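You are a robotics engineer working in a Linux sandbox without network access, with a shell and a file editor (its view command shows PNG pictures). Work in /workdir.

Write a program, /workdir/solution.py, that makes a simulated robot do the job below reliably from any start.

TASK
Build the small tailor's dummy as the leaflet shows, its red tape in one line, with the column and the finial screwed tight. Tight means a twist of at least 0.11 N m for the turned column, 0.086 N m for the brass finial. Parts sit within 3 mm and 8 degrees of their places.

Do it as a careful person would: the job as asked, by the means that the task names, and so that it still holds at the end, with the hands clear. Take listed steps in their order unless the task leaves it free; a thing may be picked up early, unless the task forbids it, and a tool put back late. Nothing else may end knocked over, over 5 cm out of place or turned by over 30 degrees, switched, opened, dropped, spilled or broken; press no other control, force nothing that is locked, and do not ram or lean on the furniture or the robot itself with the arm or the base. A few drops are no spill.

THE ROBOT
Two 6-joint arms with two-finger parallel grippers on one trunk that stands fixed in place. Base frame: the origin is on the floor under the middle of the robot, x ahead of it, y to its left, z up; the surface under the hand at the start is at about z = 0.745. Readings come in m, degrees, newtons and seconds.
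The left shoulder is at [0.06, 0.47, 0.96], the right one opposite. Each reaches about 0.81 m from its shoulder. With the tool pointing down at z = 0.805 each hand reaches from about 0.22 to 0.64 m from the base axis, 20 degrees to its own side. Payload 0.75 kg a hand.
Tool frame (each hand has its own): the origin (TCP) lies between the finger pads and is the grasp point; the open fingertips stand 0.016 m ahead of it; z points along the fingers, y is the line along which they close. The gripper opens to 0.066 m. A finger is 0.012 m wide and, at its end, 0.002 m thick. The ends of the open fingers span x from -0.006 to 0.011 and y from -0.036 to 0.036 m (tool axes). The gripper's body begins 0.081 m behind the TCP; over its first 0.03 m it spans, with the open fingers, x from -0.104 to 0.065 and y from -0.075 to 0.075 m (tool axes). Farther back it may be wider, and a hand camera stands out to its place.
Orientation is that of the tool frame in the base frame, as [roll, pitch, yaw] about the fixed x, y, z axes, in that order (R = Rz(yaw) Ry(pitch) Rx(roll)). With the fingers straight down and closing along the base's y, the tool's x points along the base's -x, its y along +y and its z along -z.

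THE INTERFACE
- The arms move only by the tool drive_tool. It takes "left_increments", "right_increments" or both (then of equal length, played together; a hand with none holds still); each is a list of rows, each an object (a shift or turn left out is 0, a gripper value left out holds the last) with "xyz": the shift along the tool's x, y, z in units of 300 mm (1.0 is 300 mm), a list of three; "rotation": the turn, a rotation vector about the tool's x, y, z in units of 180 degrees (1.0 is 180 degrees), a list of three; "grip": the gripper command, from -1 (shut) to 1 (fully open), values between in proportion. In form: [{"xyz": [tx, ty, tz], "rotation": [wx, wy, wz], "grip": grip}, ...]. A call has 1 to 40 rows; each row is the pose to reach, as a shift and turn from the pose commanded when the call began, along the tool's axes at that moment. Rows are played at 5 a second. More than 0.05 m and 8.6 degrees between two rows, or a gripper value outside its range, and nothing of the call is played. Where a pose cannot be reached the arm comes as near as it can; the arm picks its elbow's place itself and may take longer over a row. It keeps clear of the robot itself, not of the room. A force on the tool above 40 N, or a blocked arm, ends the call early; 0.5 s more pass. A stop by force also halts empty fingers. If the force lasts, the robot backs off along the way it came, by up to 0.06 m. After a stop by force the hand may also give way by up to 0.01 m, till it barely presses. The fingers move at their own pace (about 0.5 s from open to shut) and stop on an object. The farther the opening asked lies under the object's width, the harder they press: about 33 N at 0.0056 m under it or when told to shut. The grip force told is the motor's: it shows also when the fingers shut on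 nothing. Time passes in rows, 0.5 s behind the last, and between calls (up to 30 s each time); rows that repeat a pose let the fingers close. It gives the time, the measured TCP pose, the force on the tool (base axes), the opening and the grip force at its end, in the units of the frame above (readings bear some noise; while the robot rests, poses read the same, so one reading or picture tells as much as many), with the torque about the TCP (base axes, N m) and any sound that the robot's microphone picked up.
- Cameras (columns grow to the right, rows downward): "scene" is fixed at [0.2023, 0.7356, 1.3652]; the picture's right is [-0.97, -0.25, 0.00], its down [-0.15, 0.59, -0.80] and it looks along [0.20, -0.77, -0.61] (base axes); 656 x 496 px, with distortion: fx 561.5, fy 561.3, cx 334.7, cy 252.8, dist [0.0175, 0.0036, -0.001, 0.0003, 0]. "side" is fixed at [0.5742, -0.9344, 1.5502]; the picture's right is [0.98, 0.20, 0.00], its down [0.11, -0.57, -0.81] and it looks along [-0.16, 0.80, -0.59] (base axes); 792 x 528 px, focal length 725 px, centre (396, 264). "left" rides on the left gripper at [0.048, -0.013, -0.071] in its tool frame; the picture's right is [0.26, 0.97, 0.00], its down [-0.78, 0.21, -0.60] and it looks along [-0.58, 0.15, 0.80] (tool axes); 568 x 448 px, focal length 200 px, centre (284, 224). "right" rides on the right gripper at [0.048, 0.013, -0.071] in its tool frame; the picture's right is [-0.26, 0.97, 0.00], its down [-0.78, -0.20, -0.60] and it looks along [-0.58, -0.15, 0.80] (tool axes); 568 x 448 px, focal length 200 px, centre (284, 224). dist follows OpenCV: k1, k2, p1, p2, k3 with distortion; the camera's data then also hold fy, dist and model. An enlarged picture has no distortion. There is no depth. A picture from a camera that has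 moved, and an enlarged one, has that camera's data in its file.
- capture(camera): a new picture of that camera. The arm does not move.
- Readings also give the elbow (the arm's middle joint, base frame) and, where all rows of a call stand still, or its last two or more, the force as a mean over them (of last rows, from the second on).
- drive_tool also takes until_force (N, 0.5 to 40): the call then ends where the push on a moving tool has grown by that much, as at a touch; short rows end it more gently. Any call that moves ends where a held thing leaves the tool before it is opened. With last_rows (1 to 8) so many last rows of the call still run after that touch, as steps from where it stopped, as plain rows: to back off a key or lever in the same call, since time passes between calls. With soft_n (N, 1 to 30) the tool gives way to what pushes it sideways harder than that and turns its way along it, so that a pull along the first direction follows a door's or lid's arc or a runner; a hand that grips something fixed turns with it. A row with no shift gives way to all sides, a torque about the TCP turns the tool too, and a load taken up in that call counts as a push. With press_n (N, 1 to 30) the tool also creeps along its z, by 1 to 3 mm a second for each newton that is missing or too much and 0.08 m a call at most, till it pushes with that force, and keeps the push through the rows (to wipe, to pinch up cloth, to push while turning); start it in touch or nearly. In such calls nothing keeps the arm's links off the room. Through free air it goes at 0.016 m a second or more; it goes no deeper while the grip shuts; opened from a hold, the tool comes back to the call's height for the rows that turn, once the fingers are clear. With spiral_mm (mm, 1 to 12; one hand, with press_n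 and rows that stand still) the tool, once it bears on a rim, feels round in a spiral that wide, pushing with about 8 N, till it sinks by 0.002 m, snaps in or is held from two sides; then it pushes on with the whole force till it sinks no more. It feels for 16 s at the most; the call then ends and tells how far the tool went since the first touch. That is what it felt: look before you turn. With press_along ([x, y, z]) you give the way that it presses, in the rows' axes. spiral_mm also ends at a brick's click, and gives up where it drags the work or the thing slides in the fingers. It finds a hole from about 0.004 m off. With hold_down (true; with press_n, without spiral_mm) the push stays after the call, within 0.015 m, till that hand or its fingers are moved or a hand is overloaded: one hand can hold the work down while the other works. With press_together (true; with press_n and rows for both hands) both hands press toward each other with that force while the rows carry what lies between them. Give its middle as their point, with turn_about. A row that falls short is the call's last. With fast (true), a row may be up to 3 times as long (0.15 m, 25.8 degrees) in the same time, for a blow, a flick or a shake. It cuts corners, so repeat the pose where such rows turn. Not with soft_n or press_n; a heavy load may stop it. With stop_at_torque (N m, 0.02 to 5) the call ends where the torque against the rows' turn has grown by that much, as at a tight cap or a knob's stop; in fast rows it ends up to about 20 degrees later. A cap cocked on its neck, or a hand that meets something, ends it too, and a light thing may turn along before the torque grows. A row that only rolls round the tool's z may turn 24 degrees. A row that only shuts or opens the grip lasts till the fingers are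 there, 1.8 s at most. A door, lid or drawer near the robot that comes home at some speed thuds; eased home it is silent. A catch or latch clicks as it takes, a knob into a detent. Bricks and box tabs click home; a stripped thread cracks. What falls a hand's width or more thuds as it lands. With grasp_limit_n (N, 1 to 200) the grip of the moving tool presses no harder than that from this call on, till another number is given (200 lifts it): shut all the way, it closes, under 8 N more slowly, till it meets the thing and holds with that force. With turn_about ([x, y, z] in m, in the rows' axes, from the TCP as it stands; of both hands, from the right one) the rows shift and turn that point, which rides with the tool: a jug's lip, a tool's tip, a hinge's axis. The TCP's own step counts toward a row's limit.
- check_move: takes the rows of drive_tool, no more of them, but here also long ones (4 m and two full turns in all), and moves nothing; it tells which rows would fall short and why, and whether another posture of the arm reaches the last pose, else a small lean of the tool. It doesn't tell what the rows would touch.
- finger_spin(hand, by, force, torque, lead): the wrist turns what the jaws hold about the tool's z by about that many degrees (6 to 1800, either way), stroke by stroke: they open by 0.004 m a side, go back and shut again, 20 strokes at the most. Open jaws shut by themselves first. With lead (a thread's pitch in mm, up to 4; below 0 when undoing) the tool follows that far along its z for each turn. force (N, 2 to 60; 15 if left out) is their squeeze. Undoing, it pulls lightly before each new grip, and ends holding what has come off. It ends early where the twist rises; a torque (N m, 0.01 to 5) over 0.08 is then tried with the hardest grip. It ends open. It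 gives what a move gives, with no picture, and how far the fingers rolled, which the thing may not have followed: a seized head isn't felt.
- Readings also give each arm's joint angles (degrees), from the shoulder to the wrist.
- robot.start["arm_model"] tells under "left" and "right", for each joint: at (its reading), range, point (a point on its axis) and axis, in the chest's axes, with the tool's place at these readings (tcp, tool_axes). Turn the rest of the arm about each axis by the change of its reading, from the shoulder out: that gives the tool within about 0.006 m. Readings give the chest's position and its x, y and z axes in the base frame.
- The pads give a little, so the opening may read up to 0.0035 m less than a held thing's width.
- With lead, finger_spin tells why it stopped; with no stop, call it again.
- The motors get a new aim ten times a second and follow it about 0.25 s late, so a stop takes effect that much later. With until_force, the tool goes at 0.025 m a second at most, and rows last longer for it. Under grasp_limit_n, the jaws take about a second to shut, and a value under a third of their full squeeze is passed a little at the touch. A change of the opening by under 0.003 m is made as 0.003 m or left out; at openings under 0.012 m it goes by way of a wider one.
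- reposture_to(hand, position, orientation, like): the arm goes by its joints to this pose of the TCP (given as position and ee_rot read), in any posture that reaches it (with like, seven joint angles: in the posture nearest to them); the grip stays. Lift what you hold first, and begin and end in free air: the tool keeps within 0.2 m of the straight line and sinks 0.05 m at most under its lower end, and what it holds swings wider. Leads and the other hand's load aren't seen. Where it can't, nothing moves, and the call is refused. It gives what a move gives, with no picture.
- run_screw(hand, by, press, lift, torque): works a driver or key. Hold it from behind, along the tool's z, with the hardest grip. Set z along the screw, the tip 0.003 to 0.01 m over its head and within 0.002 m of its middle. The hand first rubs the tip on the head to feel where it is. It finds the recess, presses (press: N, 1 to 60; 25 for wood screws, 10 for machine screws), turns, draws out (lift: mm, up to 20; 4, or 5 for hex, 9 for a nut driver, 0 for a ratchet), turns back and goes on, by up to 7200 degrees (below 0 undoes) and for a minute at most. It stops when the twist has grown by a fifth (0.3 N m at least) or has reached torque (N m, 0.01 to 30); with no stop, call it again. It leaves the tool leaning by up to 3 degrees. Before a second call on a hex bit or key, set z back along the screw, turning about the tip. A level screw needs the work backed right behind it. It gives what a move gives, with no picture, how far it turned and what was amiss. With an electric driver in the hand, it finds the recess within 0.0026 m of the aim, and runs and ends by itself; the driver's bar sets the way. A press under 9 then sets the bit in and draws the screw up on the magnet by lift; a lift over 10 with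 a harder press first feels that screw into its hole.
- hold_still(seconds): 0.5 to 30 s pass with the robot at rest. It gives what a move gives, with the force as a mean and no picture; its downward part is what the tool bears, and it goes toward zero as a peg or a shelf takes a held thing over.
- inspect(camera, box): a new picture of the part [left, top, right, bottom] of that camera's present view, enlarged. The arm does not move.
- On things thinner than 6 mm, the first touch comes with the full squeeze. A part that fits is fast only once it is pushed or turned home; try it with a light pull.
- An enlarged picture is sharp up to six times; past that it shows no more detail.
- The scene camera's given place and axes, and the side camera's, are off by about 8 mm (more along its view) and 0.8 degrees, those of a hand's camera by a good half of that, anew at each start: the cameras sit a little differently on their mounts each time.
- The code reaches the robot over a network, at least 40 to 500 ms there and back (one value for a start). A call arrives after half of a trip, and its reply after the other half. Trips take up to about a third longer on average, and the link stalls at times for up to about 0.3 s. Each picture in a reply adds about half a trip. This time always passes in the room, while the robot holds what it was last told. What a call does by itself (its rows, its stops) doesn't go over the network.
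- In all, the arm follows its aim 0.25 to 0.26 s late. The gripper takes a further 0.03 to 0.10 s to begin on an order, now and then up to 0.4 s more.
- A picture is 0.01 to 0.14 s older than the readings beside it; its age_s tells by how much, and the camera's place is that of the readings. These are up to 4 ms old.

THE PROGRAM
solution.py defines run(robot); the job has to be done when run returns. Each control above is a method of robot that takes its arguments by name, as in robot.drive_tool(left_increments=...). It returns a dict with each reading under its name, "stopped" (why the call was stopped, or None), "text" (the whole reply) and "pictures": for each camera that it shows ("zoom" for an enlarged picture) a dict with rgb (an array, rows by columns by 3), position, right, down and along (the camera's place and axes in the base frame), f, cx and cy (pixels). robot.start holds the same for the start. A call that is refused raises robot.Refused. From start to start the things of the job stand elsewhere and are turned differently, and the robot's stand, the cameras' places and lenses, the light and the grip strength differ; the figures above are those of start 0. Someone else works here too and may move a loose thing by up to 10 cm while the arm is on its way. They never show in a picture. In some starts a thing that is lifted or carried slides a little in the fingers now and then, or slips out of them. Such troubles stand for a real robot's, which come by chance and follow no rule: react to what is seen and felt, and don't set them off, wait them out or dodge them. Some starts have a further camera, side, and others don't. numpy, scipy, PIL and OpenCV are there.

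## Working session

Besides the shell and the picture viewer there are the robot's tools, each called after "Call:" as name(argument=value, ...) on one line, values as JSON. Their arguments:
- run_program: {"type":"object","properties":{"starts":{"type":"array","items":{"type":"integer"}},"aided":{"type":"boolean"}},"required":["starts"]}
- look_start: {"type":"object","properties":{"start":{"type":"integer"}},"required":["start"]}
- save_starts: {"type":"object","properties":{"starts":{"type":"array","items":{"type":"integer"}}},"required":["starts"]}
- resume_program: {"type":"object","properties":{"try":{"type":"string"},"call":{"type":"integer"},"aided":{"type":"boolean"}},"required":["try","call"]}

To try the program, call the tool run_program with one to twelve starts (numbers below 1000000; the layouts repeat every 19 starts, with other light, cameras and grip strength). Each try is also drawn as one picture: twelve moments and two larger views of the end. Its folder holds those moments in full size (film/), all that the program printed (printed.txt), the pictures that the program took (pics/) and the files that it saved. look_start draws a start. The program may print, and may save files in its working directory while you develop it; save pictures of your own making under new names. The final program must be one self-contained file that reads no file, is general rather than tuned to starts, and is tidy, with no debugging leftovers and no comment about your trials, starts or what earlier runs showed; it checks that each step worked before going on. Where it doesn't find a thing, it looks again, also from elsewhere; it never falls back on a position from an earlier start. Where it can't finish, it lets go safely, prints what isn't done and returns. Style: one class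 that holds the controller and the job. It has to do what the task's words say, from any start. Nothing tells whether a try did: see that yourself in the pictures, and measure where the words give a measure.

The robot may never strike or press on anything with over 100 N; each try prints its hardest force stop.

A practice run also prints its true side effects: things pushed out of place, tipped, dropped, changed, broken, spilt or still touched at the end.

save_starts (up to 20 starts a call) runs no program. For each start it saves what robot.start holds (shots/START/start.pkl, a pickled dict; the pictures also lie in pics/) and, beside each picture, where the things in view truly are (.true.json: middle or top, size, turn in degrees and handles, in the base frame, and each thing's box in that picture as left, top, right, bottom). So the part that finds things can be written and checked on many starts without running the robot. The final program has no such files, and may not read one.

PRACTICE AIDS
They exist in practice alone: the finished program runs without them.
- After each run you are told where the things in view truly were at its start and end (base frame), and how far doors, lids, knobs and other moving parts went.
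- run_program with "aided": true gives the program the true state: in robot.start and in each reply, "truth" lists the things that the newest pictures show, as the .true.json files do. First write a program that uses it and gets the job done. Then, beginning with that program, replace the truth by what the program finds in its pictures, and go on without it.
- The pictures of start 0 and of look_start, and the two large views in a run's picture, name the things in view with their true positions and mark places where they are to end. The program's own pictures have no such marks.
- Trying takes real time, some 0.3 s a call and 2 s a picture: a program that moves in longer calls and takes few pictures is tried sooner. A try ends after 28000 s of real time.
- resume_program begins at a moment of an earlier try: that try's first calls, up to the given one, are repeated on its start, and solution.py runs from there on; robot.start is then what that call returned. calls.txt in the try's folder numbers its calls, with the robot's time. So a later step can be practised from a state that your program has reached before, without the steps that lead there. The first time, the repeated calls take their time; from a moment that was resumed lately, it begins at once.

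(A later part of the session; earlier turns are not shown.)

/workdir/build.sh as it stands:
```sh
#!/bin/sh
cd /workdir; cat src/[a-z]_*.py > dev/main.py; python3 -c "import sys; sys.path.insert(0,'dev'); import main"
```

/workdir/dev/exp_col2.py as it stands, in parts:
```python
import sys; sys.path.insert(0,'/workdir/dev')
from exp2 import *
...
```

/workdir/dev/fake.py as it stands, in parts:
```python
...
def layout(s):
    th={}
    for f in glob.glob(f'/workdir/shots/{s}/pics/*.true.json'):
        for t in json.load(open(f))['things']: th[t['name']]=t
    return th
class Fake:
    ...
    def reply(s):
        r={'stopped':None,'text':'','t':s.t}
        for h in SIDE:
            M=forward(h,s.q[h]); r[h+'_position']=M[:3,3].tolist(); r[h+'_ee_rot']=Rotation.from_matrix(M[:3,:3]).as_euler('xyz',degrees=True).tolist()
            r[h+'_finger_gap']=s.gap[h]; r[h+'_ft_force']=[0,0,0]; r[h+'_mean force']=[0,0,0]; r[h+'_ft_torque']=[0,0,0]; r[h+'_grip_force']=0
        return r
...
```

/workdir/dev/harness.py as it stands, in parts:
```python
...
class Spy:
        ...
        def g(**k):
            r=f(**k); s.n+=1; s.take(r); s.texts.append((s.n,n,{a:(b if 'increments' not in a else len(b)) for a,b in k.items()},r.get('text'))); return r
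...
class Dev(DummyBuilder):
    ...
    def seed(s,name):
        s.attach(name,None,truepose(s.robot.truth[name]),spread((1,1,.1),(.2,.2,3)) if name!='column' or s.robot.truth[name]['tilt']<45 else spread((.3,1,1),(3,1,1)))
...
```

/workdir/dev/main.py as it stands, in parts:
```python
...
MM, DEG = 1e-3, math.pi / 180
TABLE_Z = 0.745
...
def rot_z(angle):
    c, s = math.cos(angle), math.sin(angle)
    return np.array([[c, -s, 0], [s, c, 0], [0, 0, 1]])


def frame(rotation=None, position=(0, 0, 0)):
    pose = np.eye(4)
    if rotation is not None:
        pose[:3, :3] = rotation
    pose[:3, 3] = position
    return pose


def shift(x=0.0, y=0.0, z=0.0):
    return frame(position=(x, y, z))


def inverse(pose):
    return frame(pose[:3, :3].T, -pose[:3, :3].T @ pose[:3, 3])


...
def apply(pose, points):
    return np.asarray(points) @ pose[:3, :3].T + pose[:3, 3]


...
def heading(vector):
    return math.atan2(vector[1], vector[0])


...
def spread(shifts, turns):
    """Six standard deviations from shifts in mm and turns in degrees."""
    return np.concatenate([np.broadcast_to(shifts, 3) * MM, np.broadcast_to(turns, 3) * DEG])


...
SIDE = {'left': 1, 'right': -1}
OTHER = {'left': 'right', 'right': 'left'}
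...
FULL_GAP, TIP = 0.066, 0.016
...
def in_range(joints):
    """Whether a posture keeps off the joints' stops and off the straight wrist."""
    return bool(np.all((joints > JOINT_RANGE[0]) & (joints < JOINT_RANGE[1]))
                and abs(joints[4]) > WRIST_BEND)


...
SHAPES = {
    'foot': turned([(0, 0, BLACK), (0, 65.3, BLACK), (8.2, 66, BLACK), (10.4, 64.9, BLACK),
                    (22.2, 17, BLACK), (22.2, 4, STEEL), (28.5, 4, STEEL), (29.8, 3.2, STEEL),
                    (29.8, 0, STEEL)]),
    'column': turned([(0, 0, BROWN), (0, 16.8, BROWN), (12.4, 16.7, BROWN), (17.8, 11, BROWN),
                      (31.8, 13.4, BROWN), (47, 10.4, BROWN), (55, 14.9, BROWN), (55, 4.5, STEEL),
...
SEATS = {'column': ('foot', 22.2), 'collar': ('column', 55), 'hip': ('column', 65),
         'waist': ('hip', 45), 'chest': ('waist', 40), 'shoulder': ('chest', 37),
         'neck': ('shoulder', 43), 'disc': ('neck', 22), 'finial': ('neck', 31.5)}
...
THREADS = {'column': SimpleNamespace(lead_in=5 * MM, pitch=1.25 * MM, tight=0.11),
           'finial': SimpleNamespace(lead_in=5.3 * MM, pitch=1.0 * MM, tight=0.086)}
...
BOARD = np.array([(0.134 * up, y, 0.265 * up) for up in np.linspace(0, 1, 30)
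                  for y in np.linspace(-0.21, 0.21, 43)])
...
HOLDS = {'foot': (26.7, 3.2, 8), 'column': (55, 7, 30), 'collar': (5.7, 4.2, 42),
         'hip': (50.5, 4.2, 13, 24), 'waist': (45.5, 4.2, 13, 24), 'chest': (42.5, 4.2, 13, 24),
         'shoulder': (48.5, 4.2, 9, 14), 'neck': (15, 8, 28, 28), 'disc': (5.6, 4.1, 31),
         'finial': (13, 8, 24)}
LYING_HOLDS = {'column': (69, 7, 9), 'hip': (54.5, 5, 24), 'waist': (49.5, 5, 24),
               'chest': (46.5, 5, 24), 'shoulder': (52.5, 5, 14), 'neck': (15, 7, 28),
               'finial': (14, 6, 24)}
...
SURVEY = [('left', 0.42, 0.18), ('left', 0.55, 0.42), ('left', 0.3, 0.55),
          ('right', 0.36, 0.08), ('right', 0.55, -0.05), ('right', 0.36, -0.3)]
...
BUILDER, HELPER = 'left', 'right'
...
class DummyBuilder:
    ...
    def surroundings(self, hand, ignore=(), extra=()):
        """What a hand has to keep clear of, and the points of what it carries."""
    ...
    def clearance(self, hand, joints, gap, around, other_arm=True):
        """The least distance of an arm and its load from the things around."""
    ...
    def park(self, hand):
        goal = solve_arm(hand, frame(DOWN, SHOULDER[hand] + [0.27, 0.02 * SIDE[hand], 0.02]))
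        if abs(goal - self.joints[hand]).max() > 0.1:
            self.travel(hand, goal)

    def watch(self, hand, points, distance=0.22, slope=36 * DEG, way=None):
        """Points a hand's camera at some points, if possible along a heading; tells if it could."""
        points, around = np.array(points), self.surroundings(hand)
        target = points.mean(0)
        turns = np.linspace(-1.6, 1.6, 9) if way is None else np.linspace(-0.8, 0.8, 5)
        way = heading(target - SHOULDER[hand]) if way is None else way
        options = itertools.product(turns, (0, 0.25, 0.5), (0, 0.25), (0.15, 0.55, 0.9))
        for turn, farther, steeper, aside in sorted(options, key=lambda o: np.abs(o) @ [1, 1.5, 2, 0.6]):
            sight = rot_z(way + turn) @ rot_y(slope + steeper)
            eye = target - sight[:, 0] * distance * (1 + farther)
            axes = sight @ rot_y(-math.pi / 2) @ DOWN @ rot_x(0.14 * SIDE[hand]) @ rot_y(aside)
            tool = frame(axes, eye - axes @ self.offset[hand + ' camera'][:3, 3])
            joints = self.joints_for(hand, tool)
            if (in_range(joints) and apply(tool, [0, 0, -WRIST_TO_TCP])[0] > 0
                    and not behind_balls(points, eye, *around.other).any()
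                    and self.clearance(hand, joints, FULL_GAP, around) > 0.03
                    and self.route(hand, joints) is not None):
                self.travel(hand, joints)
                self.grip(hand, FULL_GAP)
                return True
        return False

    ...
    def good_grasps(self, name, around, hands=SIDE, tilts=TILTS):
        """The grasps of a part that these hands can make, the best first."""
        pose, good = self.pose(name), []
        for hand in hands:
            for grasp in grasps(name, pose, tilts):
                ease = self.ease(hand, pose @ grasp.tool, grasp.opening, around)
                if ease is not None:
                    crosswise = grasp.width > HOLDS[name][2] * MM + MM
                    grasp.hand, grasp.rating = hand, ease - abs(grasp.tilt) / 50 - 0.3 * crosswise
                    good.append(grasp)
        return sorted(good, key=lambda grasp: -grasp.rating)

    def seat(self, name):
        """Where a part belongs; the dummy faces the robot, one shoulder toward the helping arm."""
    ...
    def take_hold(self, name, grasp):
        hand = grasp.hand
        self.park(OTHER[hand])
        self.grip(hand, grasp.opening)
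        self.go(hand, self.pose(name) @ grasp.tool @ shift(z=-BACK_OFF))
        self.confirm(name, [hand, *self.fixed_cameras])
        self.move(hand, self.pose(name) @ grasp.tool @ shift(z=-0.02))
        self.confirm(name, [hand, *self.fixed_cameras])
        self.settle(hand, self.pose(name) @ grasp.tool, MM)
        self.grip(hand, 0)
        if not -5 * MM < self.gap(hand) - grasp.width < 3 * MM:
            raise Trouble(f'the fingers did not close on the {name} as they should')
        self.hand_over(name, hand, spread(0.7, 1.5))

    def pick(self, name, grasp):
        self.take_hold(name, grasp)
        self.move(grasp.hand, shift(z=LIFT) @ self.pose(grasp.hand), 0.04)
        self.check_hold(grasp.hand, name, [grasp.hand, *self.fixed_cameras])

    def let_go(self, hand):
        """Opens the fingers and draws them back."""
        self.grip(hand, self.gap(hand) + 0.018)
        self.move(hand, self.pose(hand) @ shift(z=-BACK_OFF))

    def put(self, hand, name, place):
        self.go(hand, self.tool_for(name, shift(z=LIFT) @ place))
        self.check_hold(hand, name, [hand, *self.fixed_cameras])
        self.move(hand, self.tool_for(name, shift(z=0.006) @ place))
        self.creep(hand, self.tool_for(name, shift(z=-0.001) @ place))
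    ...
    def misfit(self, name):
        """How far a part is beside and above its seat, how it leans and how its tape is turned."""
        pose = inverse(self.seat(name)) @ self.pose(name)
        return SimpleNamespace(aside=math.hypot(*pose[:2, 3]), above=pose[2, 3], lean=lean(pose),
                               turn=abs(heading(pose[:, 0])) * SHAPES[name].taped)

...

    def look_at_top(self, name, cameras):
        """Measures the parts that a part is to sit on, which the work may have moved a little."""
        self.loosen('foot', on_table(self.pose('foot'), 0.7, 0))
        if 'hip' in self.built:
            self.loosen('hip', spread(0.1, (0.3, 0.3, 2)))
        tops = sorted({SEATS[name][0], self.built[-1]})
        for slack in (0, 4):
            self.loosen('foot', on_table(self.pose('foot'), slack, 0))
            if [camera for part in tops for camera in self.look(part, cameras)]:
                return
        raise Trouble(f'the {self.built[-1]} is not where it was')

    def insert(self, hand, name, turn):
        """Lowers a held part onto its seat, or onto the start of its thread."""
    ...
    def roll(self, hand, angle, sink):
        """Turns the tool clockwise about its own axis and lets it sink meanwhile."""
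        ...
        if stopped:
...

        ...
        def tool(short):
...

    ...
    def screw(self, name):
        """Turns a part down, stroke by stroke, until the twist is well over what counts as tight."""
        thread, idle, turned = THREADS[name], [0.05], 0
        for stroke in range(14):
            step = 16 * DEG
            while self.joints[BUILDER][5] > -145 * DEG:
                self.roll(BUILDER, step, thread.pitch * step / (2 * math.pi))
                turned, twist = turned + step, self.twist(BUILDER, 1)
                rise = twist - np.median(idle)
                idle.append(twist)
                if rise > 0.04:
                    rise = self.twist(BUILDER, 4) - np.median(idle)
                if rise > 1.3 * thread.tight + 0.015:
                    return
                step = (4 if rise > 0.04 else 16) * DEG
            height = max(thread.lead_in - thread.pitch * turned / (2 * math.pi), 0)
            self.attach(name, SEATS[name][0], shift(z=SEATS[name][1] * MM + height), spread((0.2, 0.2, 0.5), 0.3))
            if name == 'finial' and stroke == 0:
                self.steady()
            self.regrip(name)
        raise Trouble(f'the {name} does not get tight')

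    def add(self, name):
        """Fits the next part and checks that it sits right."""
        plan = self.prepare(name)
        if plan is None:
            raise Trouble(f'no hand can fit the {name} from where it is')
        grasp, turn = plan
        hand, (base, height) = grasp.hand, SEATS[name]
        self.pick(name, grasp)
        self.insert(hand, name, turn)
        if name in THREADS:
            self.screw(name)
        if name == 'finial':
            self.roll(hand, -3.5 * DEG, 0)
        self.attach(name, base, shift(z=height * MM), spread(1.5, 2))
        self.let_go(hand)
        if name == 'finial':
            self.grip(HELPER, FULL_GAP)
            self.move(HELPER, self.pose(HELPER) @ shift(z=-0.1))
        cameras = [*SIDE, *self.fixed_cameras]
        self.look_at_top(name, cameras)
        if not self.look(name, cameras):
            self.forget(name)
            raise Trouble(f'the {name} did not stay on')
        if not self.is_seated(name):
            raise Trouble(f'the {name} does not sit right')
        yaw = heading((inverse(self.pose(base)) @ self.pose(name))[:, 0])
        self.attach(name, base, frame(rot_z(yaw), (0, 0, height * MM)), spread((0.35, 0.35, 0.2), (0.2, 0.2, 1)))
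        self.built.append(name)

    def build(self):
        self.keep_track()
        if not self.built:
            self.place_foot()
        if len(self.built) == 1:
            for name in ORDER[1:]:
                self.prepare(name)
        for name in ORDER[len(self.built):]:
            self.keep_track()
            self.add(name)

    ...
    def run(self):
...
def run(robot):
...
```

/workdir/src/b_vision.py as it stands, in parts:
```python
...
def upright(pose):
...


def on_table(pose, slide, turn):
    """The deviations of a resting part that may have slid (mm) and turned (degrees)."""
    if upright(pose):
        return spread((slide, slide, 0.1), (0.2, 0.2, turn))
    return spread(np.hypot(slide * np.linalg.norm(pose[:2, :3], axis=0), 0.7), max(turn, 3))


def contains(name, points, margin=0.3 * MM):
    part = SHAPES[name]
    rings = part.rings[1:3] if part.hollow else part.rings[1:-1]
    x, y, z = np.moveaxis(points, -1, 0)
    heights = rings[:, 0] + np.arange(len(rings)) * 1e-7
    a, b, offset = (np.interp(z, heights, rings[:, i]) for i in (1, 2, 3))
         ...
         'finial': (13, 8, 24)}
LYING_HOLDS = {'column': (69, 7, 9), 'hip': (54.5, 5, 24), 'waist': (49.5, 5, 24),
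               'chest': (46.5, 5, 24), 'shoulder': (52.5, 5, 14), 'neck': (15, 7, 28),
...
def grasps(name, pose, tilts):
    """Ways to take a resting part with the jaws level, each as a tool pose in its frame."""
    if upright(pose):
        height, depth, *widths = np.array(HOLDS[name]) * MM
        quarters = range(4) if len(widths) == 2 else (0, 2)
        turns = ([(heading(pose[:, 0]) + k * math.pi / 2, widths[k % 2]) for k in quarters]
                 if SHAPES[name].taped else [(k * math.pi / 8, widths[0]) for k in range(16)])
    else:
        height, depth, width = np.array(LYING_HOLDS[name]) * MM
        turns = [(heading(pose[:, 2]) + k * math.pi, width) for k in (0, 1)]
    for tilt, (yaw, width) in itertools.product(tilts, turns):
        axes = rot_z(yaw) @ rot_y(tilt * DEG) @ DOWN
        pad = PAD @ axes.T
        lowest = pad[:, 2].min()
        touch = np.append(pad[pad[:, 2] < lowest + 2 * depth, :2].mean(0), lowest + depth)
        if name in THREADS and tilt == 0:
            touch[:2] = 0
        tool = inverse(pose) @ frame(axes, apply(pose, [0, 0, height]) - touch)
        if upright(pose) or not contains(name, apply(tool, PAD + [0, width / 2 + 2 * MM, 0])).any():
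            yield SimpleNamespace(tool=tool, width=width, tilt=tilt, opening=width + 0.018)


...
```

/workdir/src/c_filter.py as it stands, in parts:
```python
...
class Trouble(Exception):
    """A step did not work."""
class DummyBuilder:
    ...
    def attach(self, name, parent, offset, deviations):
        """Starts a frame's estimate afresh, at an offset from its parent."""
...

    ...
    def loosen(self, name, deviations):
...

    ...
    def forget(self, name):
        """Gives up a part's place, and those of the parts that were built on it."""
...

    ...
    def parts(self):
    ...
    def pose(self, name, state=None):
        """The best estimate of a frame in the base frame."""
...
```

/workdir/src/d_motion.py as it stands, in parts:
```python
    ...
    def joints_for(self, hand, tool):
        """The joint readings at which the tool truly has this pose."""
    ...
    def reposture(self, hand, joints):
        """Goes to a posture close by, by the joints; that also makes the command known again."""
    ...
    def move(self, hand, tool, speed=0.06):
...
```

```bash
cd /workdir; cat > dev/ed.py <<'EOF'
def sub(path, old, new, count=1):
    s=open(path).read()
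    assert old in s, (path, old)
    open(path,'w').write(s.replace(old,new,count))
def cut(path, start, end, new):
    s=open(path).read()
    i=s.index(start); j=s.index(end,i) if end else len(s)
    open(path,'w').write(s[:i]+new+s[j:])
import glob
A,B,C,D,E,S,F,G,H=sorted(glob.glob('/workdir/src/[a-z]_*.py'))
EOF
python3 - <<'EOF'
import sys; sys.path.insert(0,'dev')
from ed import *
sub(H,'''turn=abs(heading(pose[:, 0])) * SHAPES[name].taped)''','''turn=abs(heading(pose[:, 0])) * (SHAPES[name].taped and name != 'hip'))''')
sub(H,'''    def look_at_top(''','''    def mount(self, name, above, deviations):
        """Lets a part's frame ride on the dummy's axis, at a height above its seat."""
        base, height = SEATS[name]
        yaw = heading((inverse(self.pose(base)) @ self.pose(name))[:, 0])
        self.attach(name, base, frame(rot_z(yaw), (0, 0, height * MM + above)), deviations)

    def look_at_top(''')
sub(H,'''            self.attach(name, SEATS[name][0], shift(z=SEATS[name][1] * MM + height), spread((0.2, 0.2, 0.5), 0.3))
''','''            self.mount(name, height, spread((0.2, 0.2, 0.5), 0.3))
''')
cut(H,"        hand, (base, height) = grasp.hand","    def build(",'''        hand = grasp.hand
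        self.pick(name, grasp)
        self.insert(hand, name, turn)
        if name in THREADS:
            self.screw(name)
        if name == 'finial':
            self.roll(hand, -3.5 * DEG, 0)
        self.mount(name, 0, spread(1, 1))
        self.let_go(hand)
        if name == 'finial':
            self.grip(HELPER, FULL_GAP)
            self.move(HELPER, self.pose(HELPER) @ shift(z=-0.1))
        cameras = [*SIDE, *self.fixed_cameras]
        self.look_at_top(name, cameras)
        for slack in (1, 4, 8):
            self.loosen(name, spread(slack, 1.5 * slack))
            if self.look(name, cameras):
                break
        else:
            self.forget(name)
            raise Trouble(f'the {name} did not stay on')
        if not self.is_seated(name):
            raise Trouble(f'the {name} does not sit right')
        self.mount(name, 0, spread((0.35, 0.35, 0.2), (0.2, 0.2, 1)))
        self.built.append(name)

''')
EOF
./build.sh
cat > dev/dry.py <<'EOF'
import sys; sys.path[:0]=['/workdir/dev','/workdir']
from fake import *
class D(Dev):
    verbose=False
    def look(s,name,cameras,**k): return list(cameras)*2
    def keep_track(s): pass
    def survey(s):
        for n in SHAPES: s.seed(n)
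        t=s.robot.r.things.get('leaflet',dict(yaw=-90,centre=[.72,.17]))
        s.leaflet=apply(frame(rot_z((t['yaw']+90)*DEG),[*t['centre'][:2],TABLE_Z])@shift(x=-.0965),BOARD)
        if s.robot.truth['column']['tilt']>45: s.attach('column',None,frame(s.pose('column')[:3,:3],s.pose('column')[:3,3]),spread(1,1))
        s.log=[]
        for h in SIDE: s.reposture(h,s.joints[h])
        for h,x,y in SURVEY:
            s.park(OTHER[h])
            if not s.watch(h,[(x,y,TABLE_Z)],.32,60*DEG): s.log.append('NOWATCH%s'%((h,x,y),))
    def watch(s,h,p,*a,**k):
        r=super().watch(h,p,*a,**k)
        if not r: s.log.append('NOWATCH')
        return r
    def take_hold(s,n,g): s.w=g.width; s.log.append('%s:%s%d'%(n[:3],g.hand[0],g.tilt)); super().take_hold(n,g)
    def put(s,h,n,P): s.log[-1]+='>(%d,%d)'%tuple(P[:2,3]*100); super().put(h,n,P)
    def slide_foot(s,g,w): super().slide_foot(g,w); s.log[-1]+='>(%d,%d)'%tuple(s.pose('foot')[:2,3]*100)
    def grip(s,h,gap,force=200): super().grip(h,gap or (.042 if force==15 else s.w))
    def screw(s,n): s.k=0; super().screw(n)
    def twist(s,h,r): s.k+=1; return .05 if s.k<30 else .3
    def recover(s): raise
    def is_seated(s,n): return True
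    def misfit(s,n):
        m=super().misfit(n); m.aside=0; return m
for n in map(int,sys.argv[1:]):
    t=time.time(); b=D(Fake(n))
    try: b.run()
    except Exception as e: print('EXC',repr(e),' < '.join('%s:%d'%(f.name,f.lineno) for f in traceback.extract_tb(e.__traceback__)[::-1][:5]))
    print(n,'%.0fs sim %.0f'%(time.time()-t,b.reply['t']),' '.join(b.log),flush=True)
EOF
cd /tmp; timeout 500 python3 /workdir/dev/dry.py 0 1
```

```text
The dummy is built.
0 6s sim 625 col:r30>(25,0) nec:r-30>(45,8) fin:l-15>(45,16) col:l0 col:l-15 hip:l15 wai:l0 che:r-30 sho:l0 nec:l15 dis:l0 fin:l0
Trouble: no hand can fit the shoulder from where it is.
EXC Trouble('no hand can fit the shoulder from where it is') add:1675 < build:1712 < run:1726 < run:1730 < <module>:33
1 4s sim 402 foo:l-15>(33,12) col:r-30>(27,2) hip:l42>(43,34) col:l0 col:l0 hip:l0 wai:l0 che:r-30
```

```bash
cd /tmp; (timeout 560 python3 /workdir/dev/dry.py 2 3 4 5 6 7 8 9 10 > d1.txt &  timeout 560 python3 /workdir/dev/dry.py 11 12 13 14 15 16 17 18 > d2.txt; wait); grep -v "^Trouble\|is built" d1.txt d2.txt -h | cut -c1-260; cd /workdir; python3 -c "
import sys; sys.path.insert(0,'dev')
from fake import *
for n in (1,): print({k[:9]:(int(v['centre'][0]*1000),int(v['centre'][1]*1000),int(v['yaw'])) for k,v in layout(n).items()})"
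```

```text
EXC Trouble('no clear way for the left arm') travel:1158 < go:1162 < take_hold:1456 < take_hold:21 < pick:1467
2 4s sim 456 foo:l0>(37,16) col:r30>(31,4) nec:r-15>(27,10) col:l0 col:l0 hip:r-42 wai:l0 che:l-30 sho:l0 nec:l0 NOWATCH dis:l0
EXC Trouble('no hand can fit the column from where it is') add:1675 < build:1712 < run:1726 < run:1730 < <module>:33
3 2s sim 67 nec:r-42>(31,4)
4 6s sim 683 col:l0>(27,16) fin:l0>(35,6) foo:l-30>(39,18) col:r-30>(27,4) hip:r-15>(45,4) che:r0>(37,-1) col:l0 col:l0 hip:l-15 wai:l0 che:l-15 sho:l0 nec:l0 dis:l0 NOWATCH fin:l0 NOWATCH
5 4s sim 571 col:l-30>(37,32) col:l0 col:l-15 hip:r-30 wai:l0 che:l-15 sho:l0 nec:l0 dis:l0 fin:l0
6 6s sim 664 foo:l0>(35,14) col:r-42>(27,2) hip:r0>(37,-1) fin:l0>(25,20) col:l0 col:l0 hip:l15 wai:l0 che:r-42 sho:l0 nec:r-42 dis:l0 fin:l0
7 6s sim 688 col:l0>(33,27) foo:l-15>(37,16) col:l42>(49,22) che:r-15>(25,2) nec:l0>(25,12) fin:l30>(37,56) col:l0 col:l0 hip:r-42 wai:l0 che:l0 sho:l0 nec:l0 NOWATCH dis:l0 fin:l0 NOWATCH
8 4s sim 587 col:l30>(47,18) col:l0 col:l0 hip:l-30 wai:l0 che:l0 sho:l0 nec:l0 dis:l30 NOWATCH fin:l0
EXC Trouble('no hand can fit the column from where it is') add:1675 < build:1712 < run:1726 < run:1730 < <module>:33
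9 2s sim 43 
10 5s sim 640 col:l0>(35,30) fin:l0>(49,26) foo:l-15>(39,18) col:l-30>(27,20) che:r0>(25,8) col:l0 col:l0 hip:l0 wai:l0 che:l0 sho:l0 nec:l0 NOWATCH dis:l0 NOWATCH fin:l0 NOWATCH
11 5s sim 590 foo:l0>(33,21) col:l30>(51,26) fin:l0>(31,6) col:l0 col:l0 hip:l0 wai:l0 che:l-30 sho:l0 nec:l-30 NOWATCH dis:l-15 NOWATCH fin:l0 NOWATCH
12 4s sim 596 col:l-30>(41,12) hip:r0>(25,2) col:l0 col:l0 hip:l0 wai:l0 che:l15 sho:l0 nec:l0 NOWATCH dis:l-15 NOWATCH fin:l0 NOWATCH
EXC Trouble('no hand can fit the column from where it is') add:1675 < build:1712 < run:1726 < run:1730 < <module>:33
13 2s sim 42 
14 5s sim 638 col:r-30>(25,2) dis:l0>(27,22) foo:r-30>(33,12) col:l0 col:l0 hip:r-30 wai:l0 che:r-30 sho:l-15 nec:l-30 dis:l0 fin:l0
15 7s sim 714 foo:l0>(30,22) col:l0>(40,38) col:l0>(42,39) col:l0>(44,41) col:l0>(48,43) col:l0>(50,43) fin:l0>(47,18) col:l-42>(49,44) col:l0 col:l0 hip:l42 NOWATCH wai:l0 che:l0 sho:l0 nec:l0 dis:l15 fin:l0 NOWATCH
16 5s sim 626 col:l0>(39,10) foo:l0>(33,21) col:l30>(45,16) che:l-54>(49,26) col:l0 col:l0 hip:l0 wai:l0 che:l0 sho:l-15 nec:l-30 NOWATCH dis:l0 NOWATCH fin:l0 NOWATCH
EXC Trouble('no hand can fit the shoulder from where it is') add:1675 < build:1712 < run:1726 < run:1730 < <module>:33
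17 3s sim 355 col:l30>(45,16) nec:l-30>(49,22) fin:l-15>(43,34) col:l0 col:l-15 hip:r-30 wai:l0 che:r-30
18 5s sim 595 foo:l0>(35,20) col:r-42>(31,4) col:l0 col:l0 hip:l-30 wai:l0 che:l0 sho:l0 nec:l0 dis:l30 NOWATCH fin:l0 NOWATCH
{'dummy foo': (430, 20, 121), 'brass col': (452, 192, 172), 'hip block': (584, 27, 89), 'waist blo': (540, 286, -161), 'chest blo': (325, -157, 159), 'shoulder ': (661, 390, -141), 'neck bloc': (521, 172, -78), 'neck disc': (613, 157, 43), 'turned co': (499, -212, 148), 'brass fin': (394, 240, 114)}
```

```bash
cd /workdir; cat > dev/dbg.py <<'EOF'
import sys; sys.argv=sys.argv[:1]; sys.path.insert(0,'/workdir/dev')
from dry import *
def why(b,hand,tool,gap,around):
    ps=np.array([b.joints_for(hand,p) for p in (tool,tool@shift(z=-BACK_OFF),shift(z=LIFT)@tool)])
    return np.round(ps[0]/DEG).astype(int),[int(in_range(p)) for p in ps],[round(b.clearance(hand,p,gap,around,False)/MM) for p in ps],round(np.ptp(ps,axis=0).max(),2)
def show(n,name,hands=('left',),tilts=TILTS):
    b=D(Fake(n))
    try: b.run()
    except Exception as e: pass
    P=b.pose(name); print(n,name,P[:3,3],round(heading(P[:,2 if not upright(P) else 0])/DEG),{k:tuple(np.round(b.pose(k)[:2,3]*100).astype(int).tolist()) for k in b.parts()})
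    around=b.surroundings('left',ignore=[name])
    for h in hands:
        for g in grasps(name,P,tilts):
            w=why(b,h,P@g.tool,g.opening,around)
            if sum(w[1])>=1: print('  ',h,g.tilt,*w)
    return b
EOF
cd /tmp; python3 -c "
import sys; sys.path.insert(0,'/workdir/dev')
from dbg import *
for n in (3,9,13,15): show(n,'column',SIDE) if n!=15 else 0
show(1,'shoulder'); show(17,'shoulder',tilts=(0,15,-15))" | grep -v Trouble | cut -c1-250
```

```text
3 column [0.44 0.03 0.76] 18 {'foot': (31, 23), 'column': (44, 3), 'collar': (51, 27), 'hip': (56, 14), 'waist': (50, 40), 'chest': (35, -10), 'shoulder': (52, 55), 'neck': (31, 4), 'disc': (37, 11), 'finial': (41, 48)}
9 column [0.26 0.24 0.76] -137 {'foot': (39, 22), 'column': (26, 24), 'collar': (29, 40), 'hip': (39, -11), 'waist': (54, 55), 'chest': (49, 4), 'shoulder': (40, 38), 'neck': (53, 15), 'disc': (49, 38), 'finial': (49, 31)}
   left 0 [ 62  20 128   0  32 -75] [1, 1, 1] [-11, 8, -2] 0.18
   left 0 [ 62  20 128   0  32 105] [1, 1, 1] [-13, 6, -2] 0.18
   left 15 [ 72  23 124 -21  42 -49] [1, 1, 1] [-24, -8, -12] 0.17
   left -15 [ 71  23 124 -21  41 131] [1, 1, 1] [-26, -6, -8] 0.17
   left 30 [ 79  29 118 -32  54 -35] [1, 1, 1] [-32, -14, -19] 0.16
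   left -30 [ 78  28 119 -32  54 145] [1, 1, 1] [-28, -14, -15] 0.16
   left 42 [ 83  35 113 -37  65 -28] [1, 1, 1] [-32, -28, -32] 0.15
   left -42 [ 83  34 114 -37  65 152] [1, 1, 1] [-32, -23, -28] 0.15
   left 54 [ 86  42 108 -40  75 -24] [1, 1, 1] [-33, -32, -32] 0.14
   left -54 [ 86  41 108 -41  75 156] [1, 1, 1] [-32, -29, -32] 0.14
   right 30 [  83   68   37  -24   54 -129] [0, 1, 1] [-32, -14, -19] 0.24
   right -30 [ 83  69  34 -23  55  49] [0, 1, 0] [-28, -14, -15] 0.26
   right 42 [  85   63   53  -45   40 -109] [1, 1, 1] [-32, -28, -32] 0.23
   right -42 [ 85  63  51 -44  41  70] [1, 1, 1] [-32, -23, -28] 0.24
   right 54 [ 87  63  61 -73  36 -81] [1, 1, 1] [-33, -32, -32] 0.24
   right -54 [ 87  62  60 -71  36  97] [1, 1, 1] [-32, -29, -32] 0.24
13 column [ 0.52 -0.03  0.76] 10 {'foot': (32, 20), 'column': (52, -3), 'collar': (55, 26), 'hip': (54, -15), 'waist': (40, 51), 'chest': (36, 3), 'shoulder': (31, 39), 'neck': (33, -10), 'disc': (49, 16), 'finial': (52, 45)}
1 shoulder [0.66 0.39 0.74] -141 {'foot': (34, 12), 'column': (34, 12), 'collar': (34, 12), 'hip': (34, 12), 'waist': (34, 12), 'chest': (34, 12), 'shoulder': (66, 39), 'neck': (52, 17), 'disc': (61, 16), 'finial': (39, 24)}
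   left 15 [  12   56   50  -13   65 -125] [1, 1, 1] [-16, 7, -8] 0.11
   left 15 [  4  55  52  12  64 128] [1, 1, 1] [-6, 26, 7] 0.11
   left -15 [  4  56  49  12  65 -51] [1, 1, 1] [-8, 24, 5] 0.11
   left -15 [ 11  57  48 -13  66  55] [1, 1, 1] [-14, 5, -8] 0.11
   left 30 [  16   50   65  -32   51 -108] [1, 1, 1] [-10, 13, -10] 0.13
   left 30 [  0  49  67  32  48 111] [1, 1, 1] [-1, 36, 8] 0.14
   left -30 [  0  50  66  31  49 -68] [1, 1, 1] [-1, 34, 8] 0.14
   left -30 [ 16  51  64 -31  52  71] [1, 1, 1] [-12, 12, -9] 0.13
   left 42 [ 19  49  73 -52  46 -88] [1, 1, 1] [-10, 16, -8] 0.13
   left 42 [-3 48 75 53 43 90] [1, 1, 1] [-1, 40, 8] 0.14
   left -42 [ -3  48  74  52  43 -89] [1, 1, 1] [-1, 40, 9] 0.14
   left -42 [ 19  49  72 -51  46  91] [1, 1, 1] [-10, 16, -10] 0.13
   left 54 [ 22  51  77 -73  48 -68] [1, 1, 1] [-9, 16, -7] 0.13
   left 54 [-6 50 80 76 44 67] [1, 1, 1] [-1, 42, 7] 0.14
   left -54 [  -5   49   80   75   44 -111] [1, 1, 1] [-2, 42, 7] 0.14
   left -54 [ 21  51  77 -72  48 110] [1, 1, 1] [-9, 16, -8] 0.13
17 shoulder [0.66 0.37 0.74] -88 {'foot': (31, 13), 'column': (31, 13), 'collar': (31, 13), 'hip': (31, 13), 'waist': (31, 13), 'chest': (31, 13), 'shoulder': (66, 37), 'neck': (49, 22), 'disc': (52, 33), 'finial': (43, 34)}
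   left 15 [ 4 65 32 15 82 94] [1, 1, 1] [-7, 3, -8] 0.14
   left 15 [  10   50   61   -4   54 -166] [1, 1, 1] [-7, 24, 2] 0.13
   left -15 [  4  65  31  15  83 -85] [1, 1, 1] [-12, 1, -12] 0.14
   left -15 [10 51 59 -4 56 14] [1, 1, 1] [-17, 19, -4] 0.13
```

```bash
cd /workdir; python3 - <<'EOF'
import sys; sys.path.insert(0,'dev')
from ed import *
cut(B,"LYING_HOLDS =","PAD =",'''LYING_HOLDS = {'column': [(69, 7, 9), (31, 7, 27)], 'hip': [(54.5, 5, 24)], 'waist': [(49.5, 5, 24)],
               'chest': [(46.5, 5, 24)], 'shoulder': [(52.5, 5, 14)], 'neck': [(15, 7, 28)],
               'finial': [(14, 6, 24)]}
''')
cut(B,"    if upright(pose):\n        height, depth, *widths","        axes = rot_z(yaw)",'''    if upright(pose):
        height, depth, *widths = np.array(HOLDS[name]) * MM
        yaws = heading(pose[:, 0]) + np.arange(16) * math.pi / 8
        holds = [(yaw, height, depth, widths[k // 4 % len(widths)]) for k, yaw in enumerate(yaws)
                 if k % 4 == 0 or not SHAPES[name].taped]
    else:
        holds = [(heading(pose[:, 2]) + k * math.pi, *np.array(hold) * MM)
                 for hold in LYING_HOLDS.get(name, []) for k in (0, 1)]
    for tilt, (yaw, height, depth, width) in itertools.product(tilts, holds):
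''')
sub(F,"crosswise = grasp.width > HOLDS[name][2] * MM + MM","crosswise = grasp.width > (HOLDS[name][2] if upright(pose) else 20) * MM + MM")
sub(E,"(0, 0.25, 0.5), (0, 0.25), (0.15","(0, 0.25, 0.5), (0, 0.25, -0.2, -0.4), (0.15")
EOF
sed -i "s/dict(yaw=-90,centre=\[.72,.17\])/dict(yaw=-90,centre=[.74,.08])/" dev/dry.py; ./build.sh; cd /tmp; (timeout 560 python3 /workdir/dev/dry.py 1 2 3 4 7 9 10 > d1.txt &  timeout 560 python3 /workdir/dev/dry.py 11 13 15 16 17 18 > d2.txt; wait); grep -v "^Trouble\|is built" d1.txt d2.txt -h | cut -c1-260
```

```text
1 5s sim 660 foo:l-15>(33,12) col:r-30>(27,2) hip:l42>(43,34) col:l0 col:l0 hip:l0 wai:l0 che:r-30 sho:l-15 nec:l0 dis:l-30 fin:l0
2 6s sim 639 foo:l0>(37,16) col:r30>(31,4) nec:r-15>(27,10) col:l0 col:l0 hip:r-42 wai:l0 che:l-30 sho:l0 nec:l0 dis:l15 fin:l0
3 8s sim 694 col:l-15>(32,1) col:l0>(30,0) col:l-54>(31,4) nec:r-42>(43,12) col:l0 col:l0 hip:l-15 wai:l0 che:l-30 sho:l0 nec:l0 dis:l15 fin:l0
4 6s sim 701 col:l0>(27,16) fin:l0>(35,6) foo:l-30>(39,18) col:r-30>(27,4) hip:r-15>(45,4) che:r0>(37,-1) col:l0 col:l0 hip:l-15 wai:l0 che:l-15 sho:l0 nec:l0 dis:l0 fin:l0
7 6s sim 713 col:l0>(33,27) foo:l-15>(37,16) col:l42>(49,22) che:r-15>(25,2) nec:l0>(25,12) fin:l30>(37,56) col:l0 col:l0 hip:r-42 wai:l0 che:l0 sho:l0 nec:l0 dis:l0 fin:l0
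9 6s sim 658 col:l15>(27,12) col:l0>(29,8) col:l0>(31,4) col:l-54>(31,4) col:l0 col:l0 hip:l-30 wai:l0 che:l-15 sho:l0 nec:l30 dis:l0 fin:l0
10 5s sim 676 col:l0>(35,30) fin:l0>(49,26) foo:l-15>(39,18) col:l-30>(27,20) che:r0>(25,8) col:l0 col:l0 hip:l0 wai:l0 che:l0 sho:l0 nec:l0 dis:l0 fin:l0
11 5s sim 631 foo:l0>(33,21) col:l30>(51,26) fin:l0>(31,6) col:l0 col:l0 hip:l0 wai:l0 che:l-30 sho:l0 nec:l-30 dis:l-15 fin:l0
EXC Trouble('no hand can fit the column from where it is') add:1675 < build:1712 < run:1726 < run:1730 < <module>:33
13 7s sim 237 col:r-30>(28,-1) col:l0>(26,-3) col:l0>(26,-3) col:l0>(26,-3) col:l0>(26,-3) col:l0>(26,-3) col:l0>(26,-3) col:l0>(26,-3) col:l0>(26,-3) col:l0>(26,-3)
15 10s sim 657 foo:l0>(30,22) col:l0>(40,38) col:l-42>(41,40) fin:l0>(47,18) col:l0 col:l0 hip:l42 wai:l0 che:l0 sho:l0 nec:l0 dis:l15 fin:l0
16 5s sim 668 col:l0>(39,10) foo:l0>(33,21) col:l30>(45,16) che:l-54>(49,26) col:l0 col:l0 hip:l0 wai:l0 che:l0 sho:l-15 nec:l-30 dis:l0 fin:l0
17 4s sim 611 col:l30>(45,16) nec:l-30>(49,22) fin:l-15>(43,34) col:l0 col:l-15 hip:r-30 wai:l0 che:r-30 sho:l-15 nec:l0 dis:l0 fin:l0
18 4s sim 615 foo:l0>(35,20) col:r-42>(31,4) col:l0 col:l0 hip:l-30 wai:l0 che:l0 sho:l0 nec:l0 dis:l30 fin:l0
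```

```bash
cd /workdir; ls; wc -l src/*.py dev/*.py; cat build.sh; cat src/a_geometry.py
```

```text
build.sh
dev
last.sh
mont.py
pics
runs
shots
solution.py
src
start0
v
   210 src/a_geometry.py
   482 src/b_vision.py
   281 src/c_filter.py
   105 src/d_motion.py
   112 src/e_travel.py
    93 src/e_tsearch.py
   145 src/f_plan.py
   107 src/g_handle.py
   203 src/h_build.py
    36 dev/colfit.py
    16 dev/dbg.py
    10 dev/devlog.py
    35 dev/dry.py
    10 dev/ed.py
    53 dev/exp.py
    65 dev/exp2.py
    32 dev/exp_col.py
    20 dev/exp_col2.py
    43 dev/fake.py
    50 dev/fingerfit.py
    22 dev/fric.py
    55 dev/harness.py
    37 dev/kin.py
    37 dev/kinfit.py
    35 dev/kinfit2.py
  1738 dev/main.py
   115 dev/shapefit.py
     6 dev/view.py
   196 dev/vis.py
  4349 total
#!/bin/sh
cd /workdir; cat src/[a-z]_*.py > dev/main.py; python3 -c "import sys; sys.path.insert(0,'dev'); import main"
"""Builds the small tailor's dummy from the parts that lie on the table.

Outlines of the parts, fitted to camera pictures, feed one Kalman filter that
holds the poses of the parts and the errors of the cameras and arms. One hand
builds; the other fetches far parts, watches the joints and steadies the work.
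Lengths are in metres and angles in radians unless a comment says otherwise.
"""
import itertools
import math
from types import SimpleNamespace

import cv2
import numpy as np
from scipy.spatial import cKDTree
from scipy.spatial.transform import Rotation

MM, DEG = 1e-3, math.pi / 180
TABLE_Z = 0.745


# ---------------------------------------------------------------- rigid motions

def rot_x(angle):
    c, s = math.cos(angle), math.sin(angle)
    return np.array([[1, 0, 0], [0, c, -s], [0, s, c]])


def rot_y(angle):
    c, s = math.cos(angle), math.sin(angle)
    return np.array([[c, 0, s], [0, 1, 0], [-s, 0, c]])


def rot_z(angle):
    c, s = math.cos(angle), math.sin(angle)
    return np.array([[c, -s, 0], [s, c, 0], [0, 0, 1]])


def frame(rotation=None, position=(0, 0, 0)):
    pose = np.eye(4)
    if rotation is not None:
        pose[:3, :3] = rotation
    pose[:3, 3] = position
    return pose


def shift(x=0.0, y=0.0, z=0.0):
    return frame(position=(x, y, z))


def inverse(pose):
    return frame(pose[:3, :3].T, -pose[:3, :3].T @ pose[:3, 3])


def from_vector(vector):
    """The pose for a shift and a rotation vector."""
    return frame(cv2.Rodrigues(np.array(vector[3:], float))[0], vector[:3])


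def to_vector(pose):
    return np.concatenate([pose[:3, 3], Rotation.from_matrix(pose[:3, :3]).as_rotvec()])


def between(start, end):
    """Shift and rotation vector from one pose to another, in the axes of the first."""
    return to_vector(inverse(start) @ end)


def apply(pose, points):
    return np.asarray(points) @ pose[:3, :3].T + pose[:3, 3]


def unit(vectors):
    return vectors / (np.linalg.norm(vectors, axis=-1, keepdims=True) + 1e-12)


def wrap(angle):
    return (angle + math.pi) % (2 * math.pi) - math.pi


def heading(vector):
    return math.atan2(vector[1], vector[0])


def lean(pose):
    """The angle between a pose's z axis and the vertical."""
    return math.acos(np.clip(pose[2, 2], -1, 1))


def spread(shifts, turns):
    """Six standard deviations from shifts in mm and turns in degrees."""
    return np.concatenate([np.broadcast_to(shifts, 3) * MM, np.broadcast_to(turns, 3) * DEG])


# ------------------------------------------------------------------------- arms

SIDE = {'left': 1, 'right': -1}
OTHER = {'left': 'right', 'right': 'left'}
SHOULDER = {hand: np.array([0.06, 0.47 * side, 0.96]) for hand, side in SIDE.items()}
UPPER_ARM, FOREARM, WRIST_TO_TCP = np.array([0.06, 0, 0.3]), 0.3, 0.1997
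FLANGE = np.array([[0.0, 0, 1], [0, 1, 0], [-1, 0, 0]])
DOWN = np.diag([-1.0, 1, -1])
JOINT_RANGE = np.array([[-170, -95, 24, -120, -98, -168], [170, 66, 160, 120, 120, 168]]) * DEG
DECK_EDGE = np.array([0.172, 0.833])
ARM_BALLS = 8
WRIST_BEND = 12 * DEG
FULL_GAP, TIP = 0.066, 0.016


def arm_chain(hand, joints):
    """The tool pose, and a point on and the direction of every joint's axis."""
    side, shoulder = SIDE[hand], SHOULDER[hand]
    waist = rot_z(-side * joints[0])
    upper = waist @ rot_y(joints[1])
    fore = upper @ rot_y(joints[2] - math.pi / 2)
    rolled = fore @ rot_x(-side * joints[3])
    bent = rolled @ rot_y(joints[4])
    elbow = shoulder + upper @ UPPER_ARM
    wrist = elbow + fore[:, 0] * FOREARM
    tool = frame(bent @ rot_x(-side * joints[5]) @ FLANGE, wrist + bent[:, 0] * WRIST_TO_TCP)
    points = [shoulder, shoulder, elbow, wrist, wrist, wrist]
    axes = [-side * waist[:, 2], waist[:, 1], waist[:, 1],
            -side * fore[:, 0], rolled[:, 1], -side * bent[:, 0]]
    return tool, points, axes


def forward(hand, joints):
    return arm_chain(hand, joints)[0]


def solve_arm(hand, tool):
    """The joints for a tool pose; an arm that is too short points toward it."""
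    side, axes = SIDE[hand], tool[:3, :3] @ FLANGE.T
    wrist = tool[:3, 3] - axes[:, 0] * WRIST_TO_TCP - SHOULDER[hand]
    upper, crank = np.linalg.norm(UPPER_ARM), math.atan2(UPPER_ARM[0], UPPER_ARM[2])
    cosine = (wrist @ wrist - upper ** 2 - FOREARM ** 2) / (2 * upper * FOREARM)
    bend = math.acos(np.clip(cosine, -1, 1))
    pitch = (math.atan2(math.hypot(*wrist[:2]), wrist[2]) - crank
             - math.atan2(FOREARM * math.sin(bend), upper + FOREARM * math.cos(bend)))
    rest = (rot_z(heading(wrist)) @ rot_y(pitch + bend + crank - math.pi / 2)).T @ axes
    sign = 1 if rest[2, 0] <= 0 else -1
    return np.array([-side * heading(wrist), pitch, bend + crank,
                     -side * math.atan2(sign * rest[1, 0], -sign * rest[2, 0]),
                     sign * math.acos(np.clip(rest[0, 0], -1, 1)),
                     -side * math.atan2(sign * rest[0, 1], sign * rest[0, 2])])


def in_range(joints):
    """Whether a posture keeps off the joints' stops and off the straight wrist."""
    return bool(np.all((joints > JOINT_RANGE[0]) & (joints < JOINT_RANGE[1]))
                and abs(joints[4]) > WRIST_BEND)


def gravity_torques(hand, joints):
    tool, points, axes = arm_chain(hand, joints)
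    shoulder, elbow, wrist = points[1:4]
    links = [(0.8, (shoulder + elbow) / 2, 2), (0.75, (elbow + wrist) / 2, 4),
             (0.9, (wrist + tool[:3, 3]) / 2, 6)]
    torques = np.zeros(6)
    for mass, centre, carriers in links:
        for j in range(carriers):
            arm = centre - points[j]
            torques[j] += 9.81 * mass * (axes[j][1] * arm[0] - axes[j][0] * arm[1])
    return torques


def joint_lag(hand, joints, direction):
    """How far sag and friction keep joints from their command when they last moved so."""
    load = gravity_torques(hand, joints)
    sag = np.array([0, 0.15, 0.15, 0.5, 0.5, 0]) * load
    friction = np.array([0.3, 0.15, 0.3, 0.2, 0.2, 0.3]) + 0.075 * abs(load)
    return (sag - direction * friction) * DEG


def hand_spheres(gap):
    """Centres and radii of balls that cover the gripper, in the tool frame."""
    half = gap / MM / 2
    finger = [(2, 3, 11, 7), (2, 5, 0, 11), (1, 9, -15, 14), (0, 14, -35, 19), (0, 20, -60, 24)]
    balls = [(x, side * (half + y), z, r) for x, y, z, r in finger for side in (-1, 1)]
    balls += [(x, y, -108, 32) for x, y in ((-76, 0), (-40, 0), (36, 0), (0, -46), (0, 46))]
    balls += [(48, 0, -80, 28), (0, 0, -150, 52), (0, 0, -200, 48)]
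    balls = np.array(balls) * MM
    return balls[:, :3], balls[:, 3]


def arm_spheres(hand, joints, gap):
    """The tool pose, and balls that cover the gripper and then the arm, in the base frame."""
    tool, points, _ = arm_chain(hand, joints)
    centres, radii = hand_spheres(gap)
    links = np.vstack([np.linspace(points[1], points[2], 5)[2:],
                       np.linspace(points[2], points[3], 7)[1:-1]])
    return tool, np.vstack([apply(tool, centres), links]), np.append(radii, [0.045] * ARM_BALLS)


def behind_balls(points, eye, centres, radii):
    """Which points some balls hide from an eye."""
    rays, offsets = points - eye, centres - eye
    nearest = unit(rays) @ offsets.T
    along = np.clip(nearest, 0, np.linalg.norm(rays, axis=1, keepdims=True))
    beyond = np.sum(offsets ** 2, 1) - radii ** 2
    return np.any((beyond + along * (along - 2 * nearest) < 0) & (beyond > 0), 1)


def robot_distance(hand, points):
    """How far points are from the robot's deck and from the base of an arm."""
    deck = np.linalg.norm(np.maximum(points[:, [0, 2]] - DECK_EDGE, 0), axis=1)
    offsets = points - SHOULDER[hand]
    base = np.hypot(np.linalg.norm(offsets[:, :2], axis=1), np.maximum(offsets[:, 2], 0))
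    return np.minimum(deck, base - 0.1)
```

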